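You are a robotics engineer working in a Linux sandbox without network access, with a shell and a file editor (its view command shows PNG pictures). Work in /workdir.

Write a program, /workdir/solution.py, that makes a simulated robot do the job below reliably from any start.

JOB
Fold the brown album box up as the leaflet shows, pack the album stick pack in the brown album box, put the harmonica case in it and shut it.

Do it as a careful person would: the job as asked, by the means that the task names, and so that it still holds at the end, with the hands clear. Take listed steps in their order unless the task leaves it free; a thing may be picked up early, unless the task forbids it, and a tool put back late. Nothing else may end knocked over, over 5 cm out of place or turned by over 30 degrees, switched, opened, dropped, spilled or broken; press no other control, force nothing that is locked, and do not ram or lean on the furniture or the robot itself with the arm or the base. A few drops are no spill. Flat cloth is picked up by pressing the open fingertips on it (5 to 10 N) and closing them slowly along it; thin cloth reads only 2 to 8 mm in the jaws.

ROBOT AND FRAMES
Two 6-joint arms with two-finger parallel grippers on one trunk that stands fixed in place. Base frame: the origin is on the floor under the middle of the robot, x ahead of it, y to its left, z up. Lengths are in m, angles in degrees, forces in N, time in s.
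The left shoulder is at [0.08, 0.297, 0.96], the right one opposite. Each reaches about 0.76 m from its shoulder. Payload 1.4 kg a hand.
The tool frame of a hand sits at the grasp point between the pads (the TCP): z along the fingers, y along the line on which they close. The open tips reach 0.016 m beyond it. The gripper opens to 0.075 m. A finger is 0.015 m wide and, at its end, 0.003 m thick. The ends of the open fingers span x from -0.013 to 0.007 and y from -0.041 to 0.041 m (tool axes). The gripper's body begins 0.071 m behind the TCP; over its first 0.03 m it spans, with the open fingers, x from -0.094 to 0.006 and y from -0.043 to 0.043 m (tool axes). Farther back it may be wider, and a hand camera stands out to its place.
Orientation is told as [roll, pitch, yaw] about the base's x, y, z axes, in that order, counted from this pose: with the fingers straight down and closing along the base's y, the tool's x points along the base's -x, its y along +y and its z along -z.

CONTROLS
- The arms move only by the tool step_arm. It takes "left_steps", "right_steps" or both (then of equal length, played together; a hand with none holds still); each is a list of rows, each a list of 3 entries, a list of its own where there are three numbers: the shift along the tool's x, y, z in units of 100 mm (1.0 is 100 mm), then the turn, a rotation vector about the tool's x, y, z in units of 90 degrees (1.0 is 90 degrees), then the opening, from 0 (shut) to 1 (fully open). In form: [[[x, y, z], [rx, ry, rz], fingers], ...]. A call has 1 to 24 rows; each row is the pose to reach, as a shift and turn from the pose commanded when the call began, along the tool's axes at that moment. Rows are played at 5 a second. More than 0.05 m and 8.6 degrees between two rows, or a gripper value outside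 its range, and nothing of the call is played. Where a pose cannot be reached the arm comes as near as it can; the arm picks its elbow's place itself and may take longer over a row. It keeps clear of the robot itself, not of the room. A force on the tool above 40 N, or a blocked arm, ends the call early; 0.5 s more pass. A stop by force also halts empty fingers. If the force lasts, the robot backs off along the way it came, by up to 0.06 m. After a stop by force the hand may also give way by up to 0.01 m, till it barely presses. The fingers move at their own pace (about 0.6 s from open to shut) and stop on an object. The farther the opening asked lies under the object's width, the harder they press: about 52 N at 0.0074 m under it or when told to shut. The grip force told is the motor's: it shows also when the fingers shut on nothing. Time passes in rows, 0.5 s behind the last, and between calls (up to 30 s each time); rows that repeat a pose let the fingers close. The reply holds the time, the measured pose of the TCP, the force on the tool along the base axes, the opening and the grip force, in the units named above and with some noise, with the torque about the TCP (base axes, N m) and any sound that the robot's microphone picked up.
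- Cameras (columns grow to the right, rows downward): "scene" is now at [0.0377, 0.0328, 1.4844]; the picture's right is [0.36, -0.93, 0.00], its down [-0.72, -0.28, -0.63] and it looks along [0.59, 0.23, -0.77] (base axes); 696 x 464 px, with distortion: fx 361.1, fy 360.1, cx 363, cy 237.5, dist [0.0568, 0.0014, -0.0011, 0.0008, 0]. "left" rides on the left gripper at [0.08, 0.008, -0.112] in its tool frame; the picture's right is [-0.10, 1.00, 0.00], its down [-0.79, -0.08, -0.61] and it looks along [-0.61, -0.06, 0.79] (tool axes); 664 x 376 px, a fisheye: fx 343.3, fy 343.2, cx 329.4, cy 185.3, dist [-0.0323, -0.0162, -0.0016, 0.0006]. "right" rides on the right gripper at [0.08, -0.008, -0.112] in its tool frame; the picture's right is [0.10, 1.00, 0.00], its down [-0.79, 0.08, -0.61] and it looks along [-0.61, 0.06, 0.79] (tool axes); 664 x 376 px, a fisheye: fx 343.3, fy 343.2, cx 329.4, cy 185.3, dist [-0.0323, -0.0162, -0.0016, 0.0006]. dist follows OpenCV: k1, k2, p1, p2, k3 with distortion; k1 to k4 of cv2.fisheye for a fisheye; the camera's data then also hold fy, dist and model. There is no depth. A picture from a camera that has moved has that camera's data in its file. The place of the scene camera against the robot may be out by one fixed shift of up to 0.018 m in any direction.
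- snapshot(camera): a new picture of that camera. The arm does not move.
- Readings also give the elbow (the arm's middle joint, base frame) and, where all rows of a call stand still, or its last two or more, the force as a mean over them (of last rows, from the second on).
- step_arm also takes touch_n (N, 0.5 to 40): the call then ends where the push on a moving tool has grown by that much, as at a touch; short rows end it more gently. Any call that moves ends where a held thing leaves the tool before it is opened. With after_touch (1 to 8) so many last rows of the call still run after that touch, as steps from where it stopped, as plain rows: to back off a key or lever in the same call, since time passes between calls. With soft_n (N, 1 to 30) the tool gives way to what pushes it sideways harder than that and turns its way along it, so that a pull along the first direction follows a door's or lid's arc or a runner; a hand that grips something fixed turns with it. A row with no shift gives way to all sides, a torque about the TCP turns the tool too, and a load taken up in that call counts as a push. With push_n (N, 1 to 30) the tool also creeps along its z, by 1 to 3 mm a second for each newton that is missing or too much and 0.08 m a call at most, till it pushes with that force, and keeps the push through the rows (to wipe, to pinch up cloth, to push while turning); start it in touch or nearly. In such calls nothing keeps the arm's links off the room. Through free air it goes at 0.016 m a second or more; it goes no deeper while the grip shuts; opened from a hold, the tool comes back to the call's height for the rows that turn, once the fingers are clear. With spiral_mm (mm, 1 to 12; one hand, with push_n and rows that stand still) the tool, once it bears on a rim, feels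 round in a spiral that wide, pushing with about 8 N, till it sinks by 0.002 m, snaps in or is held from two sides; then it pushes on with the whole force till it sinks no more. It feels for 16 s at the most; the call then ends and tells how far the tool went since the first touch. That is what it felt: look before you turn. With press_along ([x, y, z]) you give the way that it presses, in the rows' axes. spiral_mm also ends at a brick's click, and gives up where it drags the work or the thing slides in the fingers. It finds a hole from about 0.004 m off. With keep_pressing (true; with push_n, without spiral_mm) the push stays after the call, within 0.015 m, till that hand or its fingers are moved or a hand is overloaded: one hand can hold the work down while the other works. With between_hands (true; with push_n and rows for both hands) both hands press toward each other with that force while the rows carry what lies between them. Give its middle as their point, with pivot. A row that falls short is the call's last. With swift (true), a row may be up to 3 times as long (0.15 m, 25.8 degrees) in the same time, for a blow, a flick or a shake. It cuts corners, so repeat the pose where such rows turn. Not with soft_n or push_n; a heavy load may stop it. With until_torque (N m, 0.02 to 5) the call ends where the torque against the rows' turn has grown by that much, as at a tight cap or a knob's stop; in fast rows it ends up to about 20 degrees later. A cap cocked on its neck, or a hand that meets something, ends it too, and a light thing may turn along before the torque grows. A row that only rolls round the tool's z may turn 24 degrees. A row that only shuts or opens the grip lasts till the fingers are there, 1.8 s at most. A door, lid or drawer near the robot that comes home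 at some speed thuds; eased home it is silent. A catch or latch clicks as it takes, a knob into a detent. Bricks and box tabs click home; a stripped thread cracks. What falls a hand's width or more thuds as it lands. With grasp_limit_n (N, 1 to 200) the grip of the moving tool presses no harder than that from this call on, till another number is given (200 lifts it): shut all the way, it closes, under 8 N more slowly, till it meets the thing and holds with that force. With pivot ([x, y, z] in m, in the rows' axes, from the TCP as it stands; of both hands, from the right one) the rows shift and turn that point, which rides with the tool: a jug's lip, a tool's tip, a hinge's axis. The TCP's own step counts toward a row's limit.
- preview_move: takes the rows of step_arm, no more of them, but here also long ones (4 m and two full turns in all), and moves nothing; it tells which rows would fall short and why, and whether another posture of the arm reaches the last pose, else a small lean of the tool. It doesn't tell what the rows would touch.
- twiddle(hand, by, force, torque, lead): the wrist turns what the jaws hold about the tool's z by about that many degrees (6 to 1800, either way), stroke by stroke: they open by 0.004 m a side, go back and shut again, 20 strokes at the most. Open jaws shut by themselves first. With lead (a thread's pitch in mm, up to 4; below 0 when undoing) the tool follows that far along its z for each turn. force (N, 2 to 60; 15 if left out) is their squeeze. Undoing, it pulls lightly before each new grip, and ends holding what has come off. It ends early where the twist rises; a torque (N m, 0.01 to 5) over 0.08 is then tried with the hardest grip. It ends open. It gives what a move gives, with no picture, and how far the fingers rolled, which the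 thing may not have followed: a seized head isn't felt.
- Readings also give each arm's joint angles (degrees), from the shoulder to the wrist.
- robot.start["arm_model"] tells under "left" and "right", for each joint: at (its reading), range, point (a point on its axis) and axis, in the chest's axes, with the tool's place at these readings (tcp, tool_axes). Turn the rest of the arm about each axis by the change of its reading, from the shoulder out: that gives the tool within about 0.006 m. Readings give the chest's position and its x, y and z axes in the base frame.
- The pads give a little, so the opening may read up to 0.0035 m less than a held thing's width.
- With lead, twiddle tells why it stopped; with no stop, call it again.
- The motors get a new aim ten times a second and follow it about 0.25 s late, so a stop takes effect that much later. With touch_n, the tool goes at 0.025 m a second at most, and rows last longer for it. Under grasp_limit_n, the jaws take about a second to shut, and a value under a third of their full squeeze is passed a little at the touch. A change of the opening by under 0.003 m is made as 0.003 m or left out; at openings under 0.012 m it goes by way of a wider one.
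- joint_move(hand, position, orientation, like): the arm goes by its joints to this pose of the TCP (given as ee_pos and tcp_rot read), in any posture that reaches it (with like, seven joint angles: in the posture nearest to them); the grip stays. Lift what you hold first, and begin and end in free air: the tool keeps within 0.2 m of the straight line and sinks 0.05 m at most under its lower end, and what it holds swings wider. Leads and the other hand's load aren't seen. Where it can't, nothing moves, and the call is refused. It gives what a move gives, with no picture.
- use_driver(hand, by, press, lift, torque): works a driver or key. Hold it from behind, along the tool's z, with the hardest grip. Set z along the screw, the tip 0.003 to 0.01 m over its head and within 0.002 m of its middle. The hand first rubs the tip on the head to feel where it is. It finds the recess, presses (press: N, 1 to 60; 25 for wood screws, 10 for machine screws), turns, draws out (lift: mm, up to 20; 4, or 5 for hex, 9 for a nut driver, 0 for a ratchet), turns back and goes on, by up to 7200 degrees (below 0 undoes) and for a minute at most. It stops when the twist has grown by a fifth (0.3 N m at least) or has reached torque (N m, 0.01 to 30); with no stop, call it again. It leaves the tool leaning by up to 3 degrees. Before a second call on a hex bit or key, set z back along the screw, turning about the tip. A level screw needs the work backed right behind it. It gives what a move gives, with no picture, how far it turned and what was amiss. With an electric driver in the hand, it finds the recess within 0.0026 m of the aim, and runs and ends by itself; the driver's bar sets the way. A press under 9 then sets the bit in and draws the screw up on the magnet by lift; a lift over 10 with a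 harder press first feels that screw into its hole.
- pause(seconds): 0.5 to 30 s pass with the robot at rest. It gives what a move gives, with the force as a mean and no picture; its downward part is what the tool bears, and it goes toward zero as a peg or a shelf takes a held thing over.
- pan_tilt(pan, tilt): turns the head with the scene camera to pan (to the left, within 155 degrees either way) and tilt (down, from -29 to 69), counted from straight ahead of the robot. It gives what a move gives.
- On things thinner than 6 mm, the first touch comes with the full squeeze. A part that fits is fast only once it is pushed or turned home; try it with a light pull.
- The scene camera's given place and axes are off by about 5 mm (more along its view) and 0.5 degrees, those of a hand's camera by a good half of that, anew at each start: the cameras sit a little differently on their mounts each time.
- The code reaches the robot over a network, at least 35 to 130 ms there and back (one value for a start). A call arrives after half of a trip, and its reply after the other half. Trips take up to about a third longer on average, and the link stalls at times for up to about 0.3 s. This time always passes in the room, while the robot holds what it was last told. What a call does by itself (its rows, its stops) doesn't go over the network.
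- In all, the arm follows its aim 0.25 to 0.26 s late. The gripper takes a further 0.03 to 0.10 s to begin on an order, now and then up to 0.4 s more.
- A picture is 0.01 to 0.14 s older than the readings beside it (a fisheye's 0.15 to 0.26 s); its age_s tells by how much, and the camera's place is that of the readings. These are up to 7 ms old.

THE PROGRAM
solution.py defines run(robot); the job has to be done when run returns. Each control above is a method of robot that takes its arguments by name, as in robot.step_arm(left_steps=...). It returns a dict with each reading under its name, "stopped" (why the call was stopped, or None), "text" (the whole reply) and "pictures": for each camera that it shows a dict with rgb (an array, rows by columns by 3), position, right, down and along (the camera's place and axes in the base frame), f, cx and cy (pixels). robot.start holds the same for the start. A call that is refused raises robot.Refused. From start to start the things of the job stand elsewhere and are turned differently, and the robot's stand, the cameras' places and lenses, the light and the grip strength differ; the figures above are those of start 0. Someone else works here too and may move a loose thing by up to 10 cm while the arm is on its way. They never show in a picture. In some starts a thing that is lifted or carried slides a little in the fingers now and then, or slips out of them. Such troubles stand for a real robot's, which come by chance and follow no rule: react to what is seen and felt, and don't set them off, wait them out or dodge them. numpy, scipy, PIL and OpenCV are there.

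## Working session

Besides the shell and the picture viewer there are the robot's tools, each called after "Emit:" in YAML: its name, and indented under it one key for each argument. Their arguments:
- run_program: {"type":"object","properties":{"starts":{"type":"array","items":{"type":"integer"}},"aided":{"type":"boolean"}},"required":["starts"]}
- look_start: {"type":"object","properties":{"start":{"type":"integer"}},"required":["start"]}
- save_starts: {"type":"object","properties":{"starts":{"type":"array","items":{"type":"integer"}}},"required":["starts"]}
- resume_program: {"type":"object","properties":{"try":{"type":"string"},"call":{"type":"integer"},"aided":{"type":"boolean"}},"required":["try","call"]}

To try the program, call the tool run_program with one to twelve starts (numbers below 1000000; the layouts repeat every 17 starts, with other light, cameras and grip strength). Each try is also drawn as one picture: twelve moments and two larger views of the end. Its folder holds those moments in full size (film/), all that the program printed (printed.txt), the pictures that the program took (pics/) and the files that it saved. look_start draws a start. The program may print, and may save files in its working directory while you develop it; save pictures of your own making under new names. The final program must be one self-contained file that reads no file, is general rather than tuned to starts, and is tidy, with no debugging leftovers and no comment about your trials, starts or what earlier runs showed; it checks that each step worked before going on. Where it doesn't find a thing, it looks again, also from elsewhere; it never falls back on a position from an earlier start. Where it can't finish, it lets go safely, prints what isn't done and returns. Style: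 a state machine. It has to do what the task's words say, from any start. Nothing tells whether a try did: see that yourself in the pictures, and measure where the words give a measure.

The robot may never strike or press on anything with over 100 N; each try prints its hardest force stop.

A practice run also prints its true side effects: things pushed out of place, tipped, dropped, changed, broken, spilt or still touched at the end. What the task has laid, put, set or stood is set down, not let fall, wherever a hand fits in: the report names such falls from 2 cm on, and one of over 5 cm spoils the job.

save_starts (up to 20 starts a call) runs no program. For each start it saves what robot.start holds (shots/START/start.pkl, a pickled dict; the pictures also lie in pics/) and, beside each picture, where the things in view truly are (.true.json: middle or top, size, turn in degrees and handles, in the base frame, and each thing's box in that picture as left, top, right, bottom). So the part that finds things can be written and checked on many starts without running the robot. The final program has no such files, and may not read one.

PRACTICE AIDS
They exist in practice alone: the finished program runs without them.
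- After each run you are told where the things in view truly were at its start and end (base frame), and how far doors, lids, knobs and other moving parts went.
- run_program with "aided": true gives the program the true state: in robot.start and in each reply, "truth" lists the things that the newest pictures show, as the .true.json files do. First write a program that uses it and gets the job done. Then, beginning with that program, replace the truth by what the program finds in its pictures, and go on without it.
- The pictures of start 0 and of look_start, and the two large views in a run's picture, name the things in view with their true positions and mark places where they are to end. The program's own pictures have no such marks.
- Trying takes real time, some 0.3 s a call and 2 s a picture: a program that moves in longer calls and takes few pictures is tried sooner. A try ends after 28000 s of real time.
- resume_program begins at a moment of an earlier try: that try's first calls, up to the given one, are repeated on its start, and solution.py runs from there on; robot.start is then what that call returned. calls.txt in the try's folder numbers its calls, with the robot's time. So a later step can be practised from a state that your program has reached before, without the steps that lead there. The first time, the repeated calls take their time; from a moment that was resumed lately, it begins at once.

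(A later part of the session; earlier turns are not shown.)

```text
truly, at the start (base frame, m): brown album box middle [0.345, 0.139, 0.741], turned 53.0 degrees; album stick pack middle [0.515, -0.06, 0.749], turned 87.0 degrees; brown album box inside top [0.344, 0.14, 0.743], turned 53.0 degrees; harmonica case middle [0.607, -0.002, 0.751], turned -37.0 degrees; brown album box back wall middle [0.26, 0.204, 0.741], turned to -0.0 degrees (shut 90.0, open 0.0); brown album box right back ear middle [0.334, 0.299, 0.741], turned to 0.0 degrees (shut 90.0, open 0.0); brown album box right side middle [0.418, 0.235, 0.741], turned to 0.0 degrees (shut 90.0, open 0.0); album box leaflet middle [0.495, 0.389, 0.873], turned -45.0 degrees; brown album box lid middle [0.18, 0.265, 0.741], turned to 0.0 degrees (shut 90.0, open 0.0); brown album box right lid wing middle [0.245, 0.355, 0.741], turned to 0.0 degrees (shut 90.0, open 0.0); brown album box left back ear middle [0.187, 0.107, 0.741], turned to 0.0 degrees (shut 90.0, open 0.0); brown album box left side middle [0.271, 0.043, 0.741], turned to 0.0 degrees (shut 90.0, open 0.0); brown album box front wall middle [0.429, 0.075, 0.741], turned to -0.0 degrees (shut 90.0, open 0.0); brown album box right front ear middle [0.504, 0.17, 0.741], turned to -0.0 degrees (shut 90.0, open 0.0); brown album box left lid wing middle [0.11, 0.179, 0.741], turned to 0.0 degrees (shut 90.0, open 0.0); brown album box wall top middle [0.451, 0.058, 0.741], turned to -0.0 degrees (shut 90.0, open 0.0)
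truly, at the end (base frame, m): brown album box middle [0.499, -0.113, 0.741], turned 16.0 degrees; album stick pack middle [0.456, -0.137, 0.752], turned 114.0 degrees; brown album box inside top [0.498, -0.112, 0.743], turned 16.0 degrees; harmonica case middle [0.538, -0.119, 0.754], turned 96.0 degrees; album box leaflet middle [0.495, 0.389, 0.873], turned -45.0 degrees; teal band t-shirt middle [0.041, 0.775, 0.776], its own corners (two of the hem, then the upper outer ends) [[-0.018, 0.828, 0.745], [0.039, 0.783, 0.745], [0.006, 0.671, 0.745], [0.057, 0.868, 0.745]], the middle of its top edge [0.084, 0.699, 0.749], 21% lying open; shirt basket middle [0.032, 0.771, 0.785], turned -135.0 degrees
truly, parts that move: brown album box back wall turns from 90 (shut) to 0 (open) degrees: -0 at the start, -1.2 to 91.5 on the way, 11.4 at the end; brown album box right back ear turns from 90 (shut) to 0 (open) degrees: 0 at the start, -13.4 to 157.6 on the way, 92.9 at the end; brown album box right side turns from 90 (shut) to 0 (open) degrees: 0 at the start, 0 to 141.1 on the way, 91.2 at the end; brown album box lid turns from 90 (shut) to 0 (open) degrees: 0 at the start, -1.1 to 110.8 on the way, 63.8 at the end; brown album box right lid wing turns from 90 (shut) to 0 (open) degrees: 0 at the start, 0 to 155.9 on the way, 92 at the end; brown album box left back ear turns from 90 (shut) to 0 (open) degrees: 0 at the start, -17.4 to 157.8 on the way, 93.9 at the end; brown album box left side turns from 90 (shut) to 0 (open) degrees: 0 at the start, 0 to 143.9 on the way, 89.2 at the end; brown album box front wall turns from 90 (shut) to 0 (open) degrees: -0 at the start, -0 to 90.9 on the way, 89.4 at the end
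Stopped, as it did not come right in several tries. Not done: bring the lid over; tuck the flap in and press the lid shut; make sure that the lid stays shut.

start 39: the program ran to its end; ended at 1281 s after 611 calls; force stops 3, the hardest at 40 N; side effects: none; picture: runs/078_start39/film.png
truly, at the start (base frame, m): brown album box middle [0.358, 0.062, 0.741], turned 52.0 degrees; album stick pack middle [0.585, -0.154, 0.749], turned 17.0 degrees; brown album box inside top [0.357, 0.063, 0.743], turned 52.0 degrees; harmonica case middle [0.633, -0.07, 0.751], turned -50.0 degrees; brown album box back wall middle [0.275, 0.128, 0.741], turned to -0.0 degrees (shut 90.0, open 0.0); brown album box right back ear middle [0.35, 0.223, 0.741], turned to 0.0 degrees (shut 90.0, open 0.0); brown album box lid middle [0.195, 0.191, 0.741], turned to 0.0 degrees (shut 90.0, open 0.0); brown album box right side middle [0.433, 0.157, 0.741], turned to 0.0 degrees (shut 90.0, open 0.0); brown album box left back ear middle [0.2, 0.033, 0.741], turned to 0.0 degrees (shut 90.0, open 0.0); brown album box left side middle [0.283, -0.033, 0.741], turned to 0.0 degrees (shut 90.0, open 0.0); brown album box right lid wing middle [0.262, 0.28, 0.741], turned to 0.0 degrees (shut 90.0, open 0.0); brown album box left lid wing middle [0.124, 0.106, 0.741], turned to 0.0 degrees (shut 90.0, open 0.0); brown album box front wall middle [0.441, -0.004, 0.741], turned to -0.0 degrees (shut 90.0, open 0.0); brown album box wall top middle [0.463, -0.021, 0.741], turned to -0.0 degrees (shut 90.0, open 0.0); brown album box right front ear middle [0.517, 0.09, 0.741], turned to -0.0 degrees (shut 90.0, open 0.0); brown album box lid flap middle [0.12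, 0.251, 0.741], turned to 0.0 degrees (shut 90.0, open 0.0)
truly, at the end (base frame, m): brown album box middle [0.521, -0.123, 0.741], turned 20.0 degrees; album stick pack middle [0.476, -0.138, 0.752], turned 109.0 degrees; brown album box inside top [0.521, -0.121, 0.743], turned 20.0 degrees; harmonica case middle [0.558, -0.107, 0.754], turned -70.0 degrees; teal band t-shirt middle [0.077, 0.74, 0.776], its own corners (two of the hem, then the upper outer ends) [[0.017, 0.793, 0.745], [0.074, 0.747, 0.745], [0.042, 0.635, 0.745], [0.092, 0.833, 0.745]], the middle of its top edge [0.12, 0.664, 0.749], 21% lying open; shirt basket middle [0.068, 0.735, 0.785], turned -135.0 degrees; album box leaflet middle [0.535, 0.356, 0.873], turned -45.0 degrees
truly, parts that move: brown album box back wall turns from 90 (shut) to 0 (open) degrees: -0 at the start, -1.3 to 90.5 on the way, 87.6 at the end; brown album box right back ear turns from 90 (shut) to 0 (open) degrees: 0 at the start, -10.7 to 155.7 on the way, 89.4 at the end; brown album box lid turns from 90 (shut) to 0 (open) degrees: 0 at the start, -4.4 to 94.9 on the way, 94.9 at the end; brown album box right side turns from 90 (shut) to 0 (open) degrees: 0 at the start, 0 to 140 on the way, 89.7 at the end; brown album box left back ear turns from 90 (shut) to 0 (open) degrees: 0 at the start, -19.4 to 156.8 on the way, 89.5 at the end; brown album box left side turns from 90 (shut) to 0 (open) degrees: 0 at the start, 0 to 143.2 on the way, 91 at the end; brown album box right lid wing turns from 90 (shut) to 0 (open) degrees: 0 at the start, -0.1 to 162.6 on the way, 94.9 at the end; brown album box left lid wing turns from 90 (shut) to 0 (open) degrees: 0 at the start, 0 to 158.3 on the way, 92.9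 at the end
The box is folded, packed and shut.

start 42: the program ran to its end; ended at 1019 s after 472 calls; force stops 2, the hardest at 40 N; side effects: none; picture: runs/078_start42/film.png
truly, at the start (base frame, m): brown album box middle [0.33, 0.163, 0.741], turned 22.0 degrees; album stick pack middle [0.495, -0.068, 0.749], turned -80.0 degrees; brown album box inside top [0.329, 0.164, 0.743], turned 22.0 degrees; harmonica case middle [0.593, 0.068, 0.751], turned -25.0 degrees; brown album box right back ear middle [0.403, 0.306, 0.741], turned to 0.0 degrees (shut 90.0, open 0.0); brown album box right side middle [0.442, 0.207, 0.741], turned to 0.0 degrees (shut 90.0, open 0.0); brown album box back wall middle [0.29, 0.262, 0.741], turned to -0.0 degrees (shut 90.0, open 0.0); album box leaflet middle [0.53, 0.424, 0.873], turned -45.0 degrees; brown album box right lid wing middle [0.355, 0.399, 0.741], turned to 0.0 degrees (shut 90.0, open 0.0); brown album box lid middle [0.253, 0.356, 0.741], turned to 0.0 degrees (shut 90.0, open 0.0); brown album box right front ear middle [0.482, 0.107, 0.741], turned to -0.0 degrees (shut 90.0, open 0.0); brown album box front wall middle [0.369, 0.064, 0.741], turned to -0.0 degrees (shut 90.0, open 0.0); brown album box left back ear middle [0.178, 0.217, 0.741], turned to 0.0 degrees (shut 90.0, open 0.0); brown album box left side middle [0.217, 0.118, 0.741], turned to 0.0 degrees (shut 90.0, open 0.0); brown album box wall top middle [0.379, 0.038, 0.741], turned to -0.0 degrees (shut 90.0, open 0.0); brown album box left lid wing middle [0.149, 0.318, 0.741], turned to 0.0 degrees (shut 90.0, open 0.0)
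truly, at the end (base frame, m): brown album box middle [0.476, -0.021, 0.741], turned 28.0 degrees; album stick pack middle [0.438, -0.044, 0.752], turned -61.0 degrees; brown album box inside top [0.475, -0.019, 0.743], turned 28.0 degrees; harmonica case middle [0.511, 0.005, 0.754], turned -60.0 degrees; album box leaflet middle [0.531, 0.425, 0.873], turned -45.0 degrees; teal band t-shirt middle [0.077, 0.811, 0.776], its own corners (two of the hem, then the upper outer ends) [[0.017, 0.863, 0.745], [0.074, 0.818, 0.745], [0.042, 0.706, 0.745], [0.092, 0.904, 0.745]], the middle of its top edge [0.12, 0.735, 0.749], 21% lying open; shirt basket middle [0.068, 0.806, 0.785], turned -135.0 degrees
truly, parts that move: brown album box right back ear turns from 90 (shut) to 0 (open) degrees: 0 at the start, -9.2 to 157.9 on the way, 89.5 at the end; brown album box right side turns from 90 (shut) to 0 (open) degrees: 0 at the start, 0 to 140.5 on the way, 89.7 at the end; brown album box back wall turns from 90 (shut) to 0 (open) degrees: -0 at the start, -1.6 to 90.5 on the way, 87.6 at the end; brown album box right lid wing turns from 90 (shut) to 0 (open) degrees: 0 at the start, 0 to 159.1 on the way, 93.1 at the end; brown album box lid turns from 90 (shut) to 0 (open) degrees: 0 at the start, -0.1 to 94.9 on the way, 94.9 at the end; brown album box right front ear turns from 90 (shut) to 0 (open) degrees: -0 at the start, -9 to 145.4 on the way, 89.6 at the end; brown album box front wall turns from 90 (shut) to 0 (open) degrees: -0 at the start, -0 to 91.3 on the way, 89.4 at the end; brown album box left back ear turns from 90 (shut) to 0 (open) degrees: 0 at the start, -9.7 to 157.5 on the way, 89.5 at the end
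The box is folded, packed and shut.

start 43: the program ran to its end; ended at 1089 s after 525 calls; force stops 1, the hardest at 42 N; side effects: none; picture: runs/078_start43/film.png
truly, at the start (base frame, m): brown album box middle [0.468, 0.118, 0.741], turned 30.0 degrees; album stick pack middle [0.681, -0.094, 0.749], turned 44.0 degrees; brown album box inside top [0.468, 0.12, 0.743], turned 30.0 degrees; harmonica case middle [0.688, 0.019, 0.751], turned -131.0 degrees; brown album box left back ear middle [0.311, 0.148, 0.741], turned to 0.0 degrees (shut 90.0, open 0.0); brown album box back wall middle [0.415, 0.21, 0.741], turned to -0.0 degrees (shut 90.0, open 0.0); brown album box left lid wing middle [0.266, 0.244, 0.741], turned to 0.0 degrees (shut 90.0, open 0.0); brown album box lid middle [0.363, 0.297, 0.741], turned to 0.0 degrees (shut 90.0, open 0.0); brown album box left side middle [0.364, 0.057, 0.741], turned to 0.0 degrees (shut 90.0, open 0.0); brown album box left front ear middle [0.418, -0.036, 0.741], turned to -0.0 degrees (shut 90.0, open 0.0); brown album box lid flap middle [0.315, 0.38, 0.741], turned to 0.0 degrees (shut 90.0, open 0.0); brown album box right back ear middle [0.519, 0.271, 0.741], turned to 0.0 degrees (shut 90.0, open 0.0); brown album box right lid wing middle [0.457, 0.356, 0.741], turned to 0.0 degrees (shut 90.0, open 0.0); brown album box right side middle [0.573, 0.18, 0.741], turned to 0.0 degrees (shut 90.0, open 0.0); brown album box front wall middle [0.522, 0.027, 0.741], turned to -0.0 degrees (shut 90.0, open 0.0); brown album box wall top middle [0.536, 0.003, 0.741], turned to -0.0 degrees (shut 90.0, open 0.0)
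truly, at the end (base frame, m): brown album box middle [0.487, 0.074, 0.741], turned 21.0 degrees; album stick pack middle [0.434, 0.061, 0.752], turned 110.0 degrees; brown album box inside top [0.486, 0.076, 0.743], turned 21.0 degrees; harmonica case middle [0.517, 0.088, 0.754], turned 111.0 degrees; teal band t-shirt middle [0.183, 0.775, 0.776], its own corners (two of the hem, then the upper outer ends) [[0.124, 0.828, 0.745], [0.18, 0.783, 0.745], [0.148, 0.671, 0.745], [0.198, 0.868, 0.745]], the middle of its top edge [0.226, 0.699, 0.749], 21% lying open; shirt basket middle [0.174, 0.771, 0.785], turned -135.0 degrees
truly, parts that move: brown album box left back ear turns from 90 (shut) to 0 (open) degrees: 0 at the start, -11.2 to 148.1 on the way, 89.4 at the end; brown album box back wall turns from 90 (shut) to 0 (open) degrees: -0 at the start, -0.6 to 90.5 on the way, 87.5 at the end; brown album box left lid wing turns from 90 (shut) to 0 (open) degrees: 0 at the start, 0 to 159.2 on the way, 92.6 at the end; brown album box lid turns from 90 (shut) to 0 (open) degrees: 0 at the start, -2.9 to 94.7 on the way, 94.7 at the end; brown album box left side turns from 90 (shut) to 0 (open) degrees: 0 at the start, 0 to 141.4 on the way, 89.6 at the end; brown album box left front ear turns from 90 (shut) to 0 (open) degrees: -0 at the start, -10.9 to 146.6 on the way, 89.6 at the end; brown album box lid flap turns from 90 (shut) to 0 (open) degrees: 0 at the start, 0 to 103.8 on the way, 84 at the end; brown album box right back ear turns from 90 (shut) to 0 (open) degrees: 0 at the start, -11.2 to 159 on the way, 89.5 at the end
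The box is folded, packed and shut.

start 44: the program ran to its end; ended at 1372 s after 619 calls; force stops 1, the hardest at 40 N; side effects: none; picture: runs/078_start44/film.png
truly, at the start (base frame, m): brown album box middle [0.396, 0.147, 0.741], turned 2.0 degrees; album stick pack middle [0.41, -0.117, 0.749], turned -62.0 degrees; brown album box inside top [0.396, 0.149, 0.743], turned 2.0 degrees; harmonica case middle [0.539, -0.065, 0.751], turned 98.0 degrees; brown album box inner wall middle [0.401, -0.015, 0.741], turned to 0.0 degrees (shut 90.0, open 0.0); brown album box left side middle [0.275, 0.144, 0.741], turned to 0.0 degrees (shut 90.0, open 0.0); brown album box wall top middle [0.4, 0.013, 0.741], turned to -0.0 degrees (shut 90.0, open 0.0); brown album box left front ear middle [0.278, 0.036, 0.741], turned to -0.0 degrees (shut 90.0, open 0.0); brown album box front wall middle [0.399, 0.041, 0.741], turned to -0.0 degrees (shut 90.0, open 0.0); brown album box left back ear middle [0.272, 0.249, 0.741], turned to 0.0 degrees (shut 90.0, open 0.0); brown album box back wall middle [0.393, 0.253, 0.741], turned to -0.0 degrees (shut 90.0, open 0.0); brown album box left lid wing middle [0.279, 0.354, 0.741], turned to 0.0 degrees (shut 90.0, open 0.0); brown album box right front ear middle [0.52, 0.043, 0.741], turned to -0.0 degrees (shut 90.0, open 0.0); brown album box right side middle [0.517, 0.15, 0.741], turned to 0.0 degrees (shut 90.0, open 0.0); brown album box lid middle [0.39, 0.354, 0.741], turned to 0.0 degrees (shut 90.0, open 0.0); brown album box right back ear middle [0.514, 0.256, 0.741], turned to 0.0 degrees (shut 90.0, open 0.0)
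truly, at the end (base frame, m): brown album box middle [0.417, -0.024, 0.741], turned 12.0 degrees; album stick pack middle [0.371, -0.016, 0.752], turned -79.0 degrees; brown album box inside top [0.417, -0.022, 0.743], turned 12.0 degrees; harmonica case middle [0.449, 0.006, 0.754], turned 104.0 degrees; desk mat middle [0.194, -0.844, 0.751], turned 180.0 degrees
truly, parts that move: brown album box inner wall turns from 90 (shut) to 0 (open) degrees: 0 at the start, 0 to 109.2 on the way, 91.2 at the end; brown album box left side turns from 90 (shut) to 0 (open) degrees: 0 at the start, 0 to 138.2 on the way, 89.7 at the end; brown album box wall top turns from 90 (shut) to 0 (open) degrees: -0 at the start, -0.1 to 92.1 on the way, 87.9 at the end; brown album box left front ear turns from 90 (shut) to 0 (open) degrees: -0 at the start, -5.3 to 148.4 on the way, 89.6 at the end; brown album box front wall turns from 90 (shut) to 0 (open) degrees: -0 at the start, -0 to 91.3 on the way, 89.4 at the end; brown album box left back ear turns from 90 (shut) to 0 (open) degrees: 0 at the start, -5.4 to 158.7 on the way, 89.4 at the end; brown album box back wall turns from 90 (shut) to 0 (open) degrees: -0 at the start, -1.3 to 90.5 on the way, 87.6 at the end; brown album box left lid wing turns from 90 (shut) to 0 (open) degrees: 0 at the start, 0 to 153.8 on the way, 90.5 at the end
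The box is folded, packed and shut.

start 33: the program ran to its end; ended at 1480 s after 736 calls; force stops 3, the hardest at 40 N; side effects: none; picture: runs/078_start33/film.png
truly, at the start (base frame, m): brown album box middle [0.441, 0.158, 0.741], turned 19.0 degrees; album stick pack middle [0.451, -0.157, 0.749], turned 108.0 degrees; brown album box inside top [0.44, 0.16, 0.743], turned 19.0 degrees; harmonica case middle [0.55, -0.161, 0.751], turned -55.0 degrees; brown album box lid flap middle [0.343, 0.446, 0.741], turned to 0.0 degrees (shut 90.0, open 0.0); brown album box left lid wing middle [0.268, 0.322, 0.741], turned to 0.0 degrees (shut 90.0, open 0.0); brown album box lid middle [0.374, 0.355, 0.741], turned to -0.0 degrees (shut 90.0, open 0.0); brown album box right lid wing middle [0.478, 0.393, 0.741], turned to 0.0 degrees (shut 90.0, open 0.0); brown album box left back ear middle [0.292, 0.22, 0.741], turned to 0.0 degrees (shut 90.0, open 0.0); brown album box back wall middle [0.407, 0.259, 0.741], turned to -0.0 degrees (shut 90.0, open 0.0); brown album box right back ear middle [0.521, 0.297, 0.741], turned to 0.0 degrees (shut 90.0, open 0.0)
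truly, at the end (base frame, m): brown album box middle [0.494, 0.0, 0.741], turned 31.0 degrees; album stick pack middle [0.461, -0.021, 0.752], turned 121.0 degrees; brown album box inside top [0.493, 0.001, 0.743], turned 31.0 degrees; harmonica case middle [0.522, 0.027, 0.754], turned 124.0 degrees
truly, parts that move: brown album box lid flap turns from 90 (shut) to 0 (open) degrees: 0 at the start, 0 to 108.6 on the way, 84.8 at the end; brown album box left lid wing turns from 90 (shut) to 0 (open) degrees: 0 at the start, 0 to 160.1 on the way, 94 at the end; brown album box lid turns from 90 (shut) to 0 (open) degrees: -0 at the start, -4.4 to 94.9 on the way, 94.9 at the end; brown album box right lid wing turns from 90 (shut) to 0 (open) degrees: 0 at the start, 0 to 159.5 on the way, 93.3 at the end; brown album box left back ear turns from 90 (shut) to 0 (open) degrees: 0 at the start, -4.9 to 158.5 on the way, 89.4 at the end; brown album box back wall turns from 90 (shut) to 0 (open) degrees: -0 at the start, -1 to 90.5 on the way, 87.6 at the end; brown album box right back ear turns from 90 (shut) to 0 (open) degrees: 0 at the start, -3.5 to 158.6 on the way, 89.5 at the end; brown album box left side turns from 90 (shut) to 0 (open) degrees: 0 at the start, 0 to 136.8 on the way, 89.7 at the end
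The box is folded, packed and shut.
```

```bash
cd /workdir/runs; for d in 078_*; do echo "--- $d: $(grep -c . $d/log.txt) lines; $(tail -1 $d/log.txt | cut -c1-170)"; grep -h "STOP [^l]\|SETBACK\|TROUBLE\|FAIL" $d/log.txt | cut -c1-330; done
```

```text
--- 078_start29: 598 lines; END t=1101 back=88 beL=89 beR=90 flap=83 front=90 feL=90 feR=90 inner=94 lid=95 sL=90 sR=90 top=86 wL=97 wR=95
SETBACK ['wrapped', 'front']
SETBACK ['wrapped', 'ears', 'look']
476 lift L B(228,4) A(228,4) th-50 w0 STOP row 7 (left hand): F at 40 N (the readings are from after the stop); the commanded pose is now the measured one l F[-0.4, 0.2, 1.1] M[-0.02, 0.0, 0.0] q[ 24.1  39.2 132.2  12.  138.5  -4.8]
--- 078_start30: 829 lines; END t=1614 back=87 beL=90 beR=89 flap=91 front=89 feL=90 feR=90 inner=85 lid=87 sL=91 sR=90 top=94 wL=95 wR=101
355 lift L B(-27,3) A(43,1) th-2 w70 STOP row 1 (left hand): F at 40 N (the readings are from after the stop); the commanded pose is now the measured one l F[0.1, 0.6, 1.4] M[-0.01, 0.03, 0.01] q[  3.9  35.4 115.3  32.5  82.1  55.5]
SETBACK ['wrapped', 'lid']
595 GUESS s FAIL 0.31 back=1/11 lid=0/-1 flap=54/54 [498.3  40.5  25.9]
615 lift L B(223,4) A(223,4) th-52 w0 STOP row 9 (left hand): F at 40 N (the readings are from after the stop); the commanded pose is now the measured one l F[-0.5, 0.2, -0.1] M[-0.02, -0.06, -0.03] q[ 22.1  39.7 134.  -31.9 136.7 -27.1]
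SETBACK ['wrapped', 'lid']
643 LOOK l FAIL 0.55 dbox[-15.   -2.8   0.1] beL=77/88 lid=1/4 flap=59/54 top=85/94 inner=94/86
SETBACK ['wrapped', 'lid']
677 LOOK l FAIL 0.57 dbox[-15.5  -3.   -0.1] beL=77/88 lid=1/4 flap=58/54 top=85/95 inner=94/84
--- 078_start33: 841 lines; END t=1480 back=88 beL=89 beR=90 flap=85 front=89 feL=90 feR=90 inner=93 lid=95 sL=90 sR=90 top=86 wL=94 wR=93
191 iron L B(-30,6) A(-12,14) th25 w19 sR=101 box(368,221,-2) STOP row 7 (left hand): the arm was blocked (hand on something outside); the commanded pose is now the measured one l F[0.2, 0.5, 1.4] M[0.01, -0.02, 0.0] q[ -6.1  31.5 125.3   1.5  87.1 -98.1]
SETBACK ['wrapped', 'sides', 'fold', 'get_ready', 'look']
239 lift L B(-14,1) A(56,-1) th-2 w70 STOP row 2 (left hand): F at 40 N (the readings are from after the stop); the commanded pose is now the measured one l F[1.2, -0.6, 0.5] M[0.05, 0.02, -0.01] q[ -2.7  25.6 131.8  24.   91.1  98.2]
254 lift L B(-17,2) A(53,-0) th-2 w71 STOP row 1 (left hand): F at 40 N (the readings are from after the stop); the commanded pose is now the measured one l F[0.0, 1.0, -0.3] M[-0.03, 0.0, -0.02] q[  8.9  28.1 127.1  26.6  93.3 -71.6]
SETBACK ['wrapped', 'front']
687 lift L B(226,4) A(226,4) th-50 w0 STOP row 7 (left hand): F at 40 N (the readings are from after the stop); the commanded pose is now the measured one l F[0.5, 0.0, -0.9] M[-0.08, 0.0, 0.01] q[ 22.9  38.9 134.    6.3 141.8 -11.8]
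--- 078_start36: 598 lines; END t=1114 back=88 beL=89 beR=89 flap=85 front=89 feL=90 feR=90 inner=92 lid=95 sL=90 sR=90 top=87 wL=96 wR=92
393 LOOK l FAIL 0.56 dbox[-4.4 -3.  -0.3]
475 lift L B(221,7) A(221,7) th-52 w0 STOP row 8 (left hand): F at 40 N (the readings are from after the stop); the commanded pose is now the measured one l F[-0.2, -0.2, 0.4] M[-0.04, 0.0, 0.03] q[  7.   38.6 138.2 -10.8 142.2 -23.8]
--- 078_start37: 693 lines; END t=1346 back=88 beL=89 beR=89 flap=85 front=89 feL=90 feR=90 inner=88 lid=95 sL=90 sR=90 top=91 wL=91 wR=91
83 lift L B(-23,3) A(46,-0) th-2 w69 STOP row 2 (left hand): F at 40 N (the readings are from after the stop); the commanded pose is now the measured one l F[1.0, -0.5, -0.1] M[-0.03, 0.0, 0.0] q[-14.7  55.9  73.9  53.9  92.6  19. ]
353 lift L B(-30,3) A(40,-0) th-2 w71 STOP row 2 (left hand): F at 40 N (the readings are from after the stop); the commanded pose is now the measured one l F[0.3, 0.4, -0.3] M[0.01, 0.03, 0.01] q[ -9.9  33.2 117.6  33.5  91.7  46.4]
511 LOOK l FAIL 0.60 dbox[-3.4 -5.4 -0.5] wR=75/92
SETBACK ['wrapped', 'lid']
539 GUESS s FAIL 0.29 back=2/9 lid=-1/-2 flap=54/54 [ 480.7 -100.1   28.3]
--- 078_start38: 743 lines; END t=1499 back=11 beL=94 beR=93 flap=72 front=89 feL=90 feR=90 inner=89 lid=64 sL=89 sR=91 top=90 wL=98 wR=92
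84 lift L B(-21,4) A(50,2) th-2 w71 STOP row 2 (left hand): F at 40 N (the readings are from after the stop); the commanded pose is now the measured one l F[1.1, -1.6, 0.8] M[0.07, 0.06, 0.02] q[-48.6  53.7  80.2  61.7  90.2  -3. ]
118 lift L B(-22,3) A(50,1) th-2 w72 STOP row 1 (left hand): F at 40 N (the readings are from after the stop); the commanded pose is now the measured one l F[0.4, -0.5, -0.6] M[0.04, 0.02, 0.02] q[-48.4  53.5  80.7  60.9  90.1  -3.1]
SETBACK ['wrapped', 'ears', 'look']
503 lift L B(227,2) A(227,2) th-53 w0 STOP row 7 (left hand): F at 40 N (the readings are from after the stop); the commanded pose is now the measured one l F[-0.6, 0.3, 0.9] M[-0.05, -0.03, 0.02] q[  9.3  39.9 137.6 -10.7 140.6 -20.3]
SETBACK ['wrapped', 'lid']
541 LOOK r FAIL 0.46 dbox[-11.   13.    4.7] back=49/15 lid=42/38 wL=90/95 flap=91/53
543 LOOK r FAIL 0.34 dbox[-11.   13.    4.7] back=49/15 lid=42/38 wL=90/95 flap=91/53
SETBACK ['wrapped', 'lid']
SETBACK ['wrapped', 'lid']
606 LOOK r FAIL 0.58 dbox[-2.5  5.1 -0.6] back=58/24 lid=33/46 wR=97/91 wL=94/80 top=85/90 flap=104/54 inner=94/89
608 LOOK r FAIL 0.43 dbox[-2.5  5.2 -0.6] back=58/35 lid=33/40 wR=97/91 wL=94/80 top=85/90 flap=104/53 inner=94/89
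615 LOOK r FAIL 0.18 dbox[-5.  42.3 -3.2] back=37/4 beL=95/76 wL=78/94 top=85/90 flap=114/53 inner=94/89
617 LOOK r FAIL 0.15 dbox[-5.  42.3 -3.2] back=37/4 beL=95/76 wL=78/94 top=85/90 flap=114/53 inner=94/89
SETBACK ['wrapped', 'lid', '_make_room', 'make_room', 'slide_box', 'get_ready', 'look']
635 lift L B(-9,160) A(-9,160) th-76 w0 g38 beL=109 beR=112 flap=67 lid=95 wL=96 wR=96 STOP row 9 (left hand): the arm was blocked (hand on something outside); the commanded pose is now the measured one l F[-1.0, -0.7, 1.5] M[-0.09, -0.02, 0.0] q[-25.6  38.9 112.9 -40.  130.8 -61.8]
637 sweep L B(-32,150) A(-32,150) th-63 w0 g38 beL=131 beR=130 lid=104 wL=104 wR=106 STOP row 22 (left hand): the arm was blocked (hand on something outside); the commanded pose is now the measured one l F[-0.3, -1.4, 2.4] M[-0.09, -0.03, -0.03] q[-29.1  38.1 102.6 -15.6 122.1 -61.7]
639 sweep L B(-55,138) A(-55,138) th-61 w0 g39 beL=141 beR=139 lid=110 wL=110 wR=112 STOP row 15 (left hand): the arm was blocked (hand on something outside); the commanded pose is now the measured one l F[-0.3, -0.5, 2.1] M[-0.09, -0.04, -0.01] q[-31.4  41.9  96.7 -12.2 118.5 -62.7]
SETBACK ['wrapped', 'lid']
--- 078_start39: 694 lines; END t=1281 back=88 beL=90 beR=89 flap=85 front=89 feL=90 feR=90 inner=85 lid=95 sL=91 sR=90 top=94 wL=93 wR=95
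367 lift L B(-29,3) A(39,1) th-2 w68 STOP row 2 (left hand): F at 40 N (the readings are from after the stop); the commanded pose is now the measured one l F[0.3, 1.1, 0.2] M[0.0, 0.02, -0.01] q[-10.7  36.8 111.2  37.8  91.7  43.9]
428 lift L B(-27,3) A(41,1) th-2 w68 STOP row 2 (left hand): F at 40 N (the readings are from after the stop); the commanded pose is now the measured one l F[0.8, -0.4, 0.0] M[0.05, 0.01, 0.01] q[-39.4  35.7 112.6  35.1  88.7  28.5]
530 lift L B(219,5) A(219,5) th-50 w0 STOP row 9 (left hand): F at 40 N (the readings are from after the stop); the commanded pose is now the measured one l F[1.4, -0.1, -0.2] M[-0.01, 0.04, 0.03] q[  5.2  38.8 138.5 -13.1 138.7 -31.2]
SETBACK ['wrapped', 'lid']
545 GUESS s FAIL 0.28 back=2/13 lid=-1/1 flap=54/54 [480.2 -97.4  28. ]
--- 078_start40: 668 lines; EXIT
170 lift L B(-14,2) A(46,14) th11 w61 sR=4 box(441,280,-25) STOP row 2 (left hand): F at 40 N (the readings are from after the stop); the commanded pose is now the measured one l F[1.0, 0.5, 0.1] M[0.0, -0.06, 0.0] q[-15.6  45.5  92.6  27.8  92.5  99.3]
SETBACK ['wrapped', 'front']
--- 078_start41: 212 lines; END t=342 back=-0 beL=0 beR=-1 flap=0 front=0 feL=0 feR=-1 inner=-0 lid=0 sL=25 sR=81 top=-0 wL=0 wR=0
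110 lift L B(-17,1) A(55,-1) th-2 w72 STOP row 2 (left hand): F at 40 N (the readings are from after the stop); the commanded pose is now the measured one l F[-0.1, -0.5, 0.9] M[-0.03, 0.03, 0.0] q[ -8.8  23.9 133.1  20.1  89.5 -93.8]
TROUBLE the box is out of reach
--- 078_start42: 538 lines; END t=1019 back=88 beL=90 beR=90 flap=85 front=89 feL=90 feR=90 inner=95 lid=95 sL=90 sR=90 top=84 wL=95 wR=93
SETBACK ['wrapped', 'ears', 'look']
294 lift L B(-26,1) A(44,-1) th-2 w70 STOP row 2 (left hand): F at 40 N (the readings are from after the stop); the commanded pose is now the measured one l F[1.7, 0.1, 0.7] M[0.06, -0.02, 0.03] q[ -8.6  42.1 100.4  37.9  90.4  64.3]
361 LOOK l FAIL 0.59 dbox[-1.5  0.2  0.2] wL=51/54
423 lift L B(219,5) A(219,5) th-50 w0 STOP row 9 (left hand): F at 40 N (the readings are from after the stop); the commanded pose is now the measured one l F[0.2, -0.3, 1.1] M[-0.05, -0.01, -0.02] q[ 19.2  36.4 137.8  -0.  140.1  -7.9]
--- 078_start43: 598 lines; END t=1089 back=88 beL=89 beR=90 flap=84 front=90 feL=90 feR=90 inner=92 lid=95 sL=90 sR=90 top=88 wL=93 wR=88
449 iron L B(-29,4) A(8,22) th26 w42 wR=96 box(477,71,33) STOP row 9 (left hand): F at 42 N (the readings are from after the stop); the commanded pose is now the measured one l F[-0.9, 0.5, 0.8] M[0.03, -0.08, 0.01] q[ -7.2  22.  143.2 -20.8  90.4  51.1]
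--- 078_start44: 702 lines; END t=1372 back=88 beL=89 beR=89 flap=85 front=89 feL=90 feR=90 inner=91 lid=95 sL=90 sR=90 top=88 wL=90 wR=98
234 LOOK l FAIL 0.59 dbox[-1.9 -0.4 -0.4]
357 lift L B(-28,2) A(42,-0) th-2 w71 lid=-2 STOP row 2 (left hand): F at 40 N (the readings are from after the stop); the commanded pose is now the measured one l F[0.5, 0.5, -0.2] M[0.02, 0.05, -0.03] q[ 14.3  36.4 114.2  33.5  80.2  73.9]
SETBACK ['wrapped', 'lid']
```

```bash
cd /workdir/runs; for s in 37 39 44; do echo "--- $s"; sed -n '/== lid 0/,/== lid 1/p' 078_start$s/log.txt | cut -c1-150 | grep -v "travel"; done
```

```text
--- 37
== lid 0 call 513 t=1117 back=2 beL=85 beR=90 flap=54 front=89 feL=90 feR=90 inner=94 sL=90 sR=89 top=86 wL=92 wR=92
ROOM [('l', 1, 10), ('r', -1, 25)] '16') [481.7 -99.7  27.8]
516 LOOK r ok 0.86 dbox[-4.6 -3.8 -0.2]
518 LOOK l ok 0.85 dbox[-2.5 -4.7  0.1]
520 hold_down R B(-6,88) A(-6,88) th-40 w0 g42
521 hold_down R B(-7,60) A(-7,60) th-40 w0 g42
522 hold_down R B(-6,51) A(-6,51) th-40 w0 g42
523 hold_down R B(-14,51) A(-14,51) th-41 w0 g42
524 lift L B(234,10) A(234,10) th-50 w0 g40
525 lift L B(199,0) A(199,0) th-50 w0 g40 flap=57
526 lift L B(198,6) A(198,6) th-48 w0 g40
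527 lift L B(116,151) A(116,151) th-50 w0 g40 flap=54 lid=13
528 lift L B(61,30) A(61,30) th-50 w0 g40 back=24 flap=74 inner=88 lid=5 top=92 box(504,-174,23)
SETBACK ['wrapped', 'lid']
529 let_go L (1,148,31) w0 g40 R (-27,-80,6) w0 g42 flap=61
530 let_go R (-27,-74,12) w20 flap=58
531 let_go R (-39,-99,99) w20 box(504,-176,23)
532 let_go L (-1,151,29) w20 flap=54 box(505,-179,23)
533 let_go L (8,181,96) w20
== check 0 call 535 t=1170 back=9 beL=86 beR=90 flap=54 front=89 feL=90 feR=90 inner=88 lid=-2 sL=90 sR=90 top=91 wL=92 wR=92
537 pan_tilt
539 GUESS s FAIL 0.29 back=2/9 lid=-1/-2 flap=54/54 [ 480.7 -100.1   28.3]
539 GUESS s ok 0.82 back=8/9 lid=0/-2 flap=50/54 [ 505.5 -190.7   21.9]
== lid 1 call 539 t=1183 
--- 39
== lid 0 call 518 t=1061 back=2 beL=89 beR=90 flap=54 front=89 feL=90 feR=90 inner=94 sL=90 sR=89 top=86 wL=93 wR=96
ROOM [('l', 1, 10), ('r', -1, 25)] '16') [479.3 -97.8  27.8]
521 LOOK r ok 0.86 dbox[-4.4 -8.3 -0.1]
523 LOOK l ok 0.67 dbox[-2.9 -9.   0.1]
525 hold_down R B(-9,87) A(-9,87) th-40 w0 g35
526 hold_down R B(-7,59) A(-7,59) th-40 w0 g35
527 hold_down R B(-9,50) A(-9,50) th-40 w0 g36
528 hold_down R B(-14,50) A(-14,50) th-41 w0 g35 front=90
529 lift L B(234,8) A(234,8) th-50 w0 g41
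530 lift L B(219,5) A(219,5) th-50 w0 STOP row 9 (left hand): F at 40 N (the readings are from after the stop); the commanded pose is now the measured
531 lift R (3,-69,51) w0 g35
532 lift L B(206,1) A(206,1) th-47 w0
533 lift L B(112,144) A(112,144) th-48 w0 back=44 lid=13 box(483,-90,28)
534 lift L B(68,18) A(68,18) th-49 w0 flap=71 inner=85 lid=6 top=95 box(503,-166,23)
SETBACK ['wrapped', 'lid']
535 let_go L (4,160,9) w0 R (-28,-89,4) w0 g35 flap=62 lid=4
536 let_go R (-28,-81,10) w20 back=20 flap=59
537 let_go R (-42,-109,94) w20 flap=55 lid=2 box(503,-180,23)
538 let_go L (4,158,10) w20 box(505,-184,22)
539 let_go L (11,192,91) w20
== check 0 call 541 t=1115 back=13 beL=89 beR=90 flap=54 front=90 feL=90 feR=90 inner=85 sL=90 sR=90 top=94 wL=93 wR=96
543 pan_tilt
545 GUESS s FAIL 0.28 back=2/13 lid=-1/1 flap=54/54 [480.2 -97.4  28. ]
545 GUESS s ok 0.84 back=7/13 lid=6/1 flap=56/54 [ 501.3 -191.6   21.5]
== lid 1 call 545 t=1127 
--- 44
== lid 0 call 527 t=1163 back=2 beL=91 beR=92 flap=54 front=89 feL=90 feR=90 inner=94 sL=90 sR=89 top=85 wL=91 wR=99
PLACE [396.1  56.8  20.2] -> [400.   60.   13.4] 3 24 cpu 0
530 LOOK l ok 0.77 dbox[-5.2 -1.1 -0.5]
531 take L (-97,30,30) w32
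532 take L (-97,30,30) w2 g55
533 slide_box L (-88,41,30) w2 g55 box(404,61,14)
534 leave L (-88,41,30) w28
535 leave L (-85,41,85) w28
537 LOOK l ok 0.77 dbox[-4.3 -1.9 -0.4]
ROOM [('l', 1, 5), ('r', -1, 0)] '22') [399.3  59.2  14. ]
540 LOOK r ok 0.91 dbox[-4.8  0.2 -0.4]
542 LOOK l ok 0.88 dbox[-3.9 -0.9 -0.4]
544 hold_down R B(-4,89) A(-4,89) th-40 w0 g10
545 hold_down R B(-4,60) A(-4,60) th-40 w0 g11
546 hold_down R B(-4,52) A(-4,52) th-40 w0 g10
547 hold_down R B(-9,52) A(-9,52) th-40 w0 g11
548 lift L B(234,9) A(234,9) th-50 w0 g39
549 lift L B(198,-0) A(198,-0) th-50 w0 g39 flap=56
550 lift L B(196,10) A(196,10) th-50 w0 g39
551 lift L B(114,152) A(114,152) th-51 w0 g39 flap=54 lid=13
552 lift L B(69,48) A(69,48) th-53 w0 g39 back=4 flap=56 inner=91 lid=50 top=88 box(412,35,12)
553 sweep L B(26,61) A(26,61) th-53 w0 g39 back=16 flap=54 lid=37 box(415,-13,13)
SETBACK ['wrapped', 'lid']
554 let_go L (-5,107,65) w0 g39 R (-18,-87,8) w0 g10
555 let_go R (-17,-83,13) w20
556 let_go R (-16,-106,101) w20 lid=33 box(416,-18,13)
557 let_go L (-5,107,65) w20 back=19
558 let_go L (-3,139,99) w20 lid=30
== check 0 call 560 t=1233 back=10 beL=91 beR=90 flap=54 front=89 feL=90 feR=90 inner=91 lid=22 sL=90 sR=89 top=88 wL=90 wR=99
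562 pan_tilt
564 GUESS s ok 0.91 back=5/10 lid=27/22 flap=55/54 [410.9 -19.8  11.5]
== lid 1 call 564 t=1246 
```

```bash
cd /workdir/runs; sed -n '/== lid 0/,$p' 078_start30/log.txt | cut -c1-150 | grep -v "travel"
```

```text
== lid 0 call 559 t=1174 back=2 beL=88 beR=91 flap=54 front=90 feL=90 feR=90 inner=96 sL=89 sR=89 top=83 wL=102 wR=102
PLACE [496.9  15.6  38. ] -> [500.   40.   25.2] 4 20 cpu 0
563 LOOK r ok 0.74 dbox[-16.   -5.7  -0.4] beL=78/88
564 take R (-102,-20,25) w52
565 take R (-101,-20,25) w2 g60 back=2 box(510,18,38)
566 slide_box R (-84,21,26) w2 g60 box(512,45,26)
567 leave R (-84,19,26) w28
568 leave R (-82,20,84) w28
570 LOOK r ok 0.78 dbox[-14.5  -5.6  -0.3] beL=79/88
ROOM [('l', 1, 0), ('r', -1, 25)] '20') [497.9  39.3  25.7]
572 LOOK r ok 0.80 dbox[-14.8  -3.8  -0.1] beL=79/88
574 LOOK l ok 0.80 dbox[-14.   -4.5  -0.1] beL=78/88
576 hold_down R B(-5,87) A(-5,87) th-40 w0 g46
577 hold_down R B(-5,59) A(-5,59) th-40 w0 g46
578 hold_down R B(-7,52) A(-7,52) th-40 w0 g46
579 hold_down R B(-19,48) A(-19,48) th-40 w0 g45
580 lift L B(237,4) A(237,4) th-50 w0 g42
581 lift L B(203,-1) A(203,-1) th-50 w0 g42
582 lift L B(203,3) A(203,3) th-49 w0 g42
583 lift L B(116,146) A(116,146) th-49 w0 g41 lid=12
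584 lift L B(69,23) A(69,23) th-50 w0 g41 flap=98 inner=89 lid=7 top=90 box(534,-19,24)
SETBACK ['wrapped', 'lid']
585 let_go L (-10,158,22) w0 g42 R (-20,-77,6) w0 g46 flap=78 lid=6
586 let_go R (-19,-71,12) w20 flap=66 box(536,-22,24)
587 let_go R (-33,-96,102) w20 back=22 flap=57 lid=2 box(536,-31,24)
588 let_go L (-25,162,15) w20 flap=55 box(538,-36,25)
589 let_go L (-14,192,93) w20
== check 0 call 591 t=1249 back=11 beL=88 beR=90 flap=54 front=89 feL=90 feR=90 inner=89 sL=90 sR=89 top=90 wL=102 wR=102
593 pan_tilt
595 GUESS s FAIL 0.31 back=1/11 lid=0/-1 flap=54/54 [498.3  40.5  25.9]
595 GUESS s ok 0.90 back=10/11 lid=1/-1 flap=54/54 [520.1 -42.3  23.6]
== lid 1 call 595 t=1262 
PLACE [520.1 -42.3  23.6] -> [540.    0.   19.2] 4 20 cpu 0
597 LOOK r ok 0.76 dbox[-16.8  -3.3  -0. ] beL=77/88 top=85/90 inner=94/89
598 take R (-100,-19,27) w32
599 take R (-99,-19,27) w2 g60 box(537,-38,24)
600 slide_box R (-66,18,28) w2 g60 box(555,4,20)
601 leave R (-66,18,27) w28
602 leave R (-64,20,84) w28
604 LOOK r ok 0.75 dbox[-14.9  -5.   -0.2] beL=77/88 top=85/90 inner=94/89
ROOM [('l', 1, -25), ('r', -1, 25)] '20') [540.3  -0.8  19.5]
606 LOOK r ok 0.61 dbox[-14.3  -4.1  -0. ] beL=77/88 top=85/90 inner=94/89
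608 LOOK l ok 0.64 dbox[-17.   -3.8  -0.3] beL=77/88 top=85/90 inner=94/89
610 hold_down R B(-5,88) A(-5,88) th-40 w0 g35
611 hold_down R B(-6,59) A(-6,59) th-40 w0 g35
612 hold_down R B(-10,50) A(-10,50) th-41 w0 g35
613 hold_down R B(-19,47) A(-19,47) th-40 w0 g35
614 lift L B(236,0) A(236,0) th-50 w0 g45
615 lift L B(223,4) A(223,4) th-52 w0 STOP row 9 (left hand): F at 40 N (the readings are from after the stop); the commanded pose is now the measured
616 lift R (8,-66,49) w0 g35
617 lift L B(190,4) A(190,4) th-50 w0
618 lift L B(111,144) A(111,144) th-49 w0 back=45 lid=10
619 lift L B(66,31) A(66,31) th-51 w0 back=14 flap=86 inner=86 lid=20 top=94 box(577,-64,18)
SETBACK ['wrapped', 'lid']
620 let_go L (24,153,38) w0 R (-18,-85,5) w0 g35 back=20 flap=68 lid=13
621 let_go R (-17,-80,12) w20 back=22 flap=57 lid=10 box(579,-67,17)
622 let_go R (-34,-105,95) w20 flap=55 lid=7 box(577,-75,17)
623 let_go L (28,152,38) w20 box(578,-77,16)
624 let_go L (4,182,87) w20
== check 1 call 626 t=1358 
628 pan_tilt
630 GUESS s ok 0.73 back=16/14 lid=4/4 flap=60/54 [557.6 -74.   16. ]
== lid 2 call 630 t=1371 
PLACE [557.6 -74.   16. ] -> [540.    0.   19.2] 5 20 cpu 0
632 LOOK r ok 0.74 dbox[-18.9  -1.5  -0.1] beL=77/88 flap=60/54 top=85/94 inner=94/86
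633 take R (-105,-23,23) w32
634 take R (-103,-23,23) w2 g60 sL=91 box(572,-80,16)
635 slide_box R (-100,50,23) w2 g60 box(553,-4,18)
636 leave R (-100,51,23) w28
637 leave R (-96,57,77) w28
639 LOOK r ok 0.71 dbox[-15.6  -2.6   0. ] beL=77/88 flap=60/54 top=85/94 inner=94/86
ROOM [('l', 1, -25), ('r', -1, 25)] '20') [537.6  -7.   18.4]
641 LOOK r ok 0.78 dbox[-15.   -2.8   0.1] beL=77/88 lid=1/4 flap=59/54 top=85/94 inner=94/86
643 LOOK l FAIL 0.55 dbox[-15.   -2.8   0.1] beL=77/88 lid=1/4 flap=59/54 top=85/94 inner=94/86
645 LOOK l ok 0.63 dbox[-16.8  -3.3   0. ] beL=77/88 top=85/94 inner=94/86
647 hold_down R B(-3,80) A(-3,80) th-38 w0 g42
648 hold_down R B(-3,52) A(-3,52) th-38 w0 g42
649 hold_down R B(-4,52) A(-4,52) th-38 w0 g42
650 hold_down R B(-11,51) A(-11,51) th-39 w0 g42
651 lift L B(190,19) A(190,19) th-50 w0 g35
652 lift L B(113,155) A(113,155) th-50 w0 g35 back=44 lid=15
653 lift L B(58,28) A(58,28) th-50 w0 g35 back=28 lid=10 box(572,-59,19)
SETBACK ['wrapped', 'lid']
654 let_go L (10,141,34) w0 g35 R (-19,-77,5) w0 g42
655 let_go R (-17,-74,13) w20 box(574,-64,20)
656 let_go R (-37,-95,95) w20 box(572,-73,19)
657 let_go L (13,140,38) w20
658 let_go L (-11,171,98) w20
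== check 2 call 660 t=1452 
662 pan_tilt
664 GUESS s ok 0.77 back=19/12 lid=-1/4 flap=58/54 [552.4 -71.7  17.8]
== lid 3 call 664 t=1466 
PLACE [552.4 -71.7  17.8] -> [540.    0.   19.2] 5 20 cpu 0
666 LOOK r ok 0.77 dbox[-18.3  -0.2  -0. ] beL=77/88 back=16/12 flap=57/54 top=85/95 inner=94/84
667 take R (-105,-23,24) w32
668 take R (-103,-23,24) w2 g60 box(569,-75,17)
669 slide_box R (-92,46,24) w2 g60 box(556,-3,19)
670 leave R (-93,47,24) w28
671 leave R (-92,52,76) w28
673 LOOK r ok 0.70 dbox[-15.9  -2.6  -0.3] beL=76/88 back=16/12 flap=57/54 top=85/95 inner=94/84
ROOM [('l', 1, -25), ('r', -1, 25)] '20') [539.9  -5.6  18.5]
675 LOOK r ok 0.76 dbox[-15.5  -3.   -0.1] beL=77/88 lid=1/4 flap=58/54 top=85/95 inner=94/84
677 LOOK l FAIL 0.57 dbox[-15.5  -3.   -0.1] beL=77/88 lid=1/4 flap=58/54 top=85/95 inner=94/84
679 LOOK l ok 0.67 dbox[-16.8  -3.6  -0.3] beL=76/88 top=85/95 inner=94/84
681 hold_down R B(-7,82) A(-7,82) th-38 w0 g46
682 hold_down R B(-6,53) A(-6,53) th-38 w0 g46
683 hold_down R B(-6,52) A(-6,52) th-38 w0 g46
684 hold_down R B(-10,51) A(-10,51) th-39 w0 g46
685 lift L B(190,15) A(190,15) th-50 w0 g47
686 lift L B(113,155) A(113,155) th-50 w0 g46 back=43 lid=16
687 lift L B(60,25) A(60,25) th-50 w0 g46 back=37
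688 sweep L B(31,54) A(31,54) th-50 w0 g46 back=59 lid=14 box(556,-3,19)
689 sweep L B(-4,65) A(-4,65) th-46 w0 g46 back=90 beL=90 box(556,-3,19)
690 sweep L B(-15,124) A(-15,124) th-46 w0 g47
691 sweep L B(-36,122) A(-36,122) th-47 w0 g46 lid=26
692 sweep L B(-41,109) A(-41,109) th-47 w0 g46 lid=33
693 sweep L B(-44,94) A(-44,94) th-48 w0 g46 lid=43
694 sweep L B(-42,92) A(-42,92) th-35 w0 g46
695 sweep L B(-41,90) A(20,47) th-35 w75 lid=45
696 settle L B(-41,83) A(6,34) th-46 w68 lid=50
697 settle L B(-45,79) A(2,29) th-46 w68 lid=55
698 settle L B(-47,77) A(-0,28) th-47 w68
699 settle L B(-47,73) A(1,25) th-45 w68 lid=62
700 lid R (-34,-142,86) w0 g46 flap=52
== tuck 0 call 700 t=1548 back=90 beL=90 beR=90 flap=52 front=89 feL=90 feR=90 inner=85 lid=63 sL=91 sR=90 top=94 wL=102 wR=102
701 LOOK r ok 0.87 dbox[-17.5  -3.   -0.2] beL=77/90 lid=63/63 flap=49/52 top=85/94 inner=94/85
702 tuck L (5,60,50) w68 lid=65
703 tuck L (5,61,51) w68
704 bend R B(-52,151) A(-18,129) th-33 w40
705 bend R B(-32,121) A(1,99) th-33 w40
706 lead L (5,58,53) w68 R B(-33,106) A(0,84) th-33 w40 flap=68 lid=70
707 lead L (5,58,53) w68 R B(-44,112) A(-10,89) th-34 w41 back=86 flap=82 box(558,-5,19)
708 lead L (4,58,53) w68 R B(-50,110) A(-16,88) th-34 w41 flap=95 box(560,-5,20)
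709 lead L (4,57,53) w68 R B(-48,100) A(-14,77) th-34 w41 flap=97 lid=75
710 LOOK r ok 0.99 dbox[-22.4  -3.2  -0.3] beL=77/89 lid=75/75 flap=97/97 top=85/94 inner=94/85
711 lead L (7,59,53) w68 R B(-48,101) A(-15,78) th-34 w41 flap=94
712 lead L (7,59,53) w68 R B(-49,94) A(-15,71) th-34 w41 flap=97 lid=77
713 lead L (7,59,53) w68 R B(-48,86) A(-15,63) th-34 w41 flap=99 lid=79
714 lead L (7,59,53) w68 R B(-48,75) A(-14,52) th-34 w41 lid=83
715 lead L (7,59,53) w68 R B(-41,74) A(-7,52) th-33 w40 flap=92 box(557,-7,18)
716 lead L (6,58,53) w68 R B(-22,77) A(12,55) th-33 w40
717 press R B(-20,67) A(14,44) th-35 w41 g2 lid=86
718 pause wL=95
719 press R B(59,82) A(59,82) th-44 w0 g46
720 GUESS r ok 1.00 back=86/87 lid=88/87 flap=89/91 [541.  -10.1  18.2]
721 leave L B(93,107) A(146,54) th-45 w75
722 let_go L (-6,209,82) w75 R (-41,-143,76) w0 g46
723 let_go R (-48,-143,69) w20
724 let_go R (-62,-168,98) w20
725 let_go L (-11,211,82) w75
726 let_go L (-26,236,109) w75
== check 3 call 728 t=1602 
730 pan_tilt
732 GUESS s ok 1.00 back=88/87 lid=87/87 flap=88/91 [539.9 -12.5  18.4]
END t=1614 back=87 beL=90 beR=89 flap=91 front=89 feL=90 feR=90 inner=85 lid=87 sL=91 sR=90 top=94 wL=95 wR=101
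```

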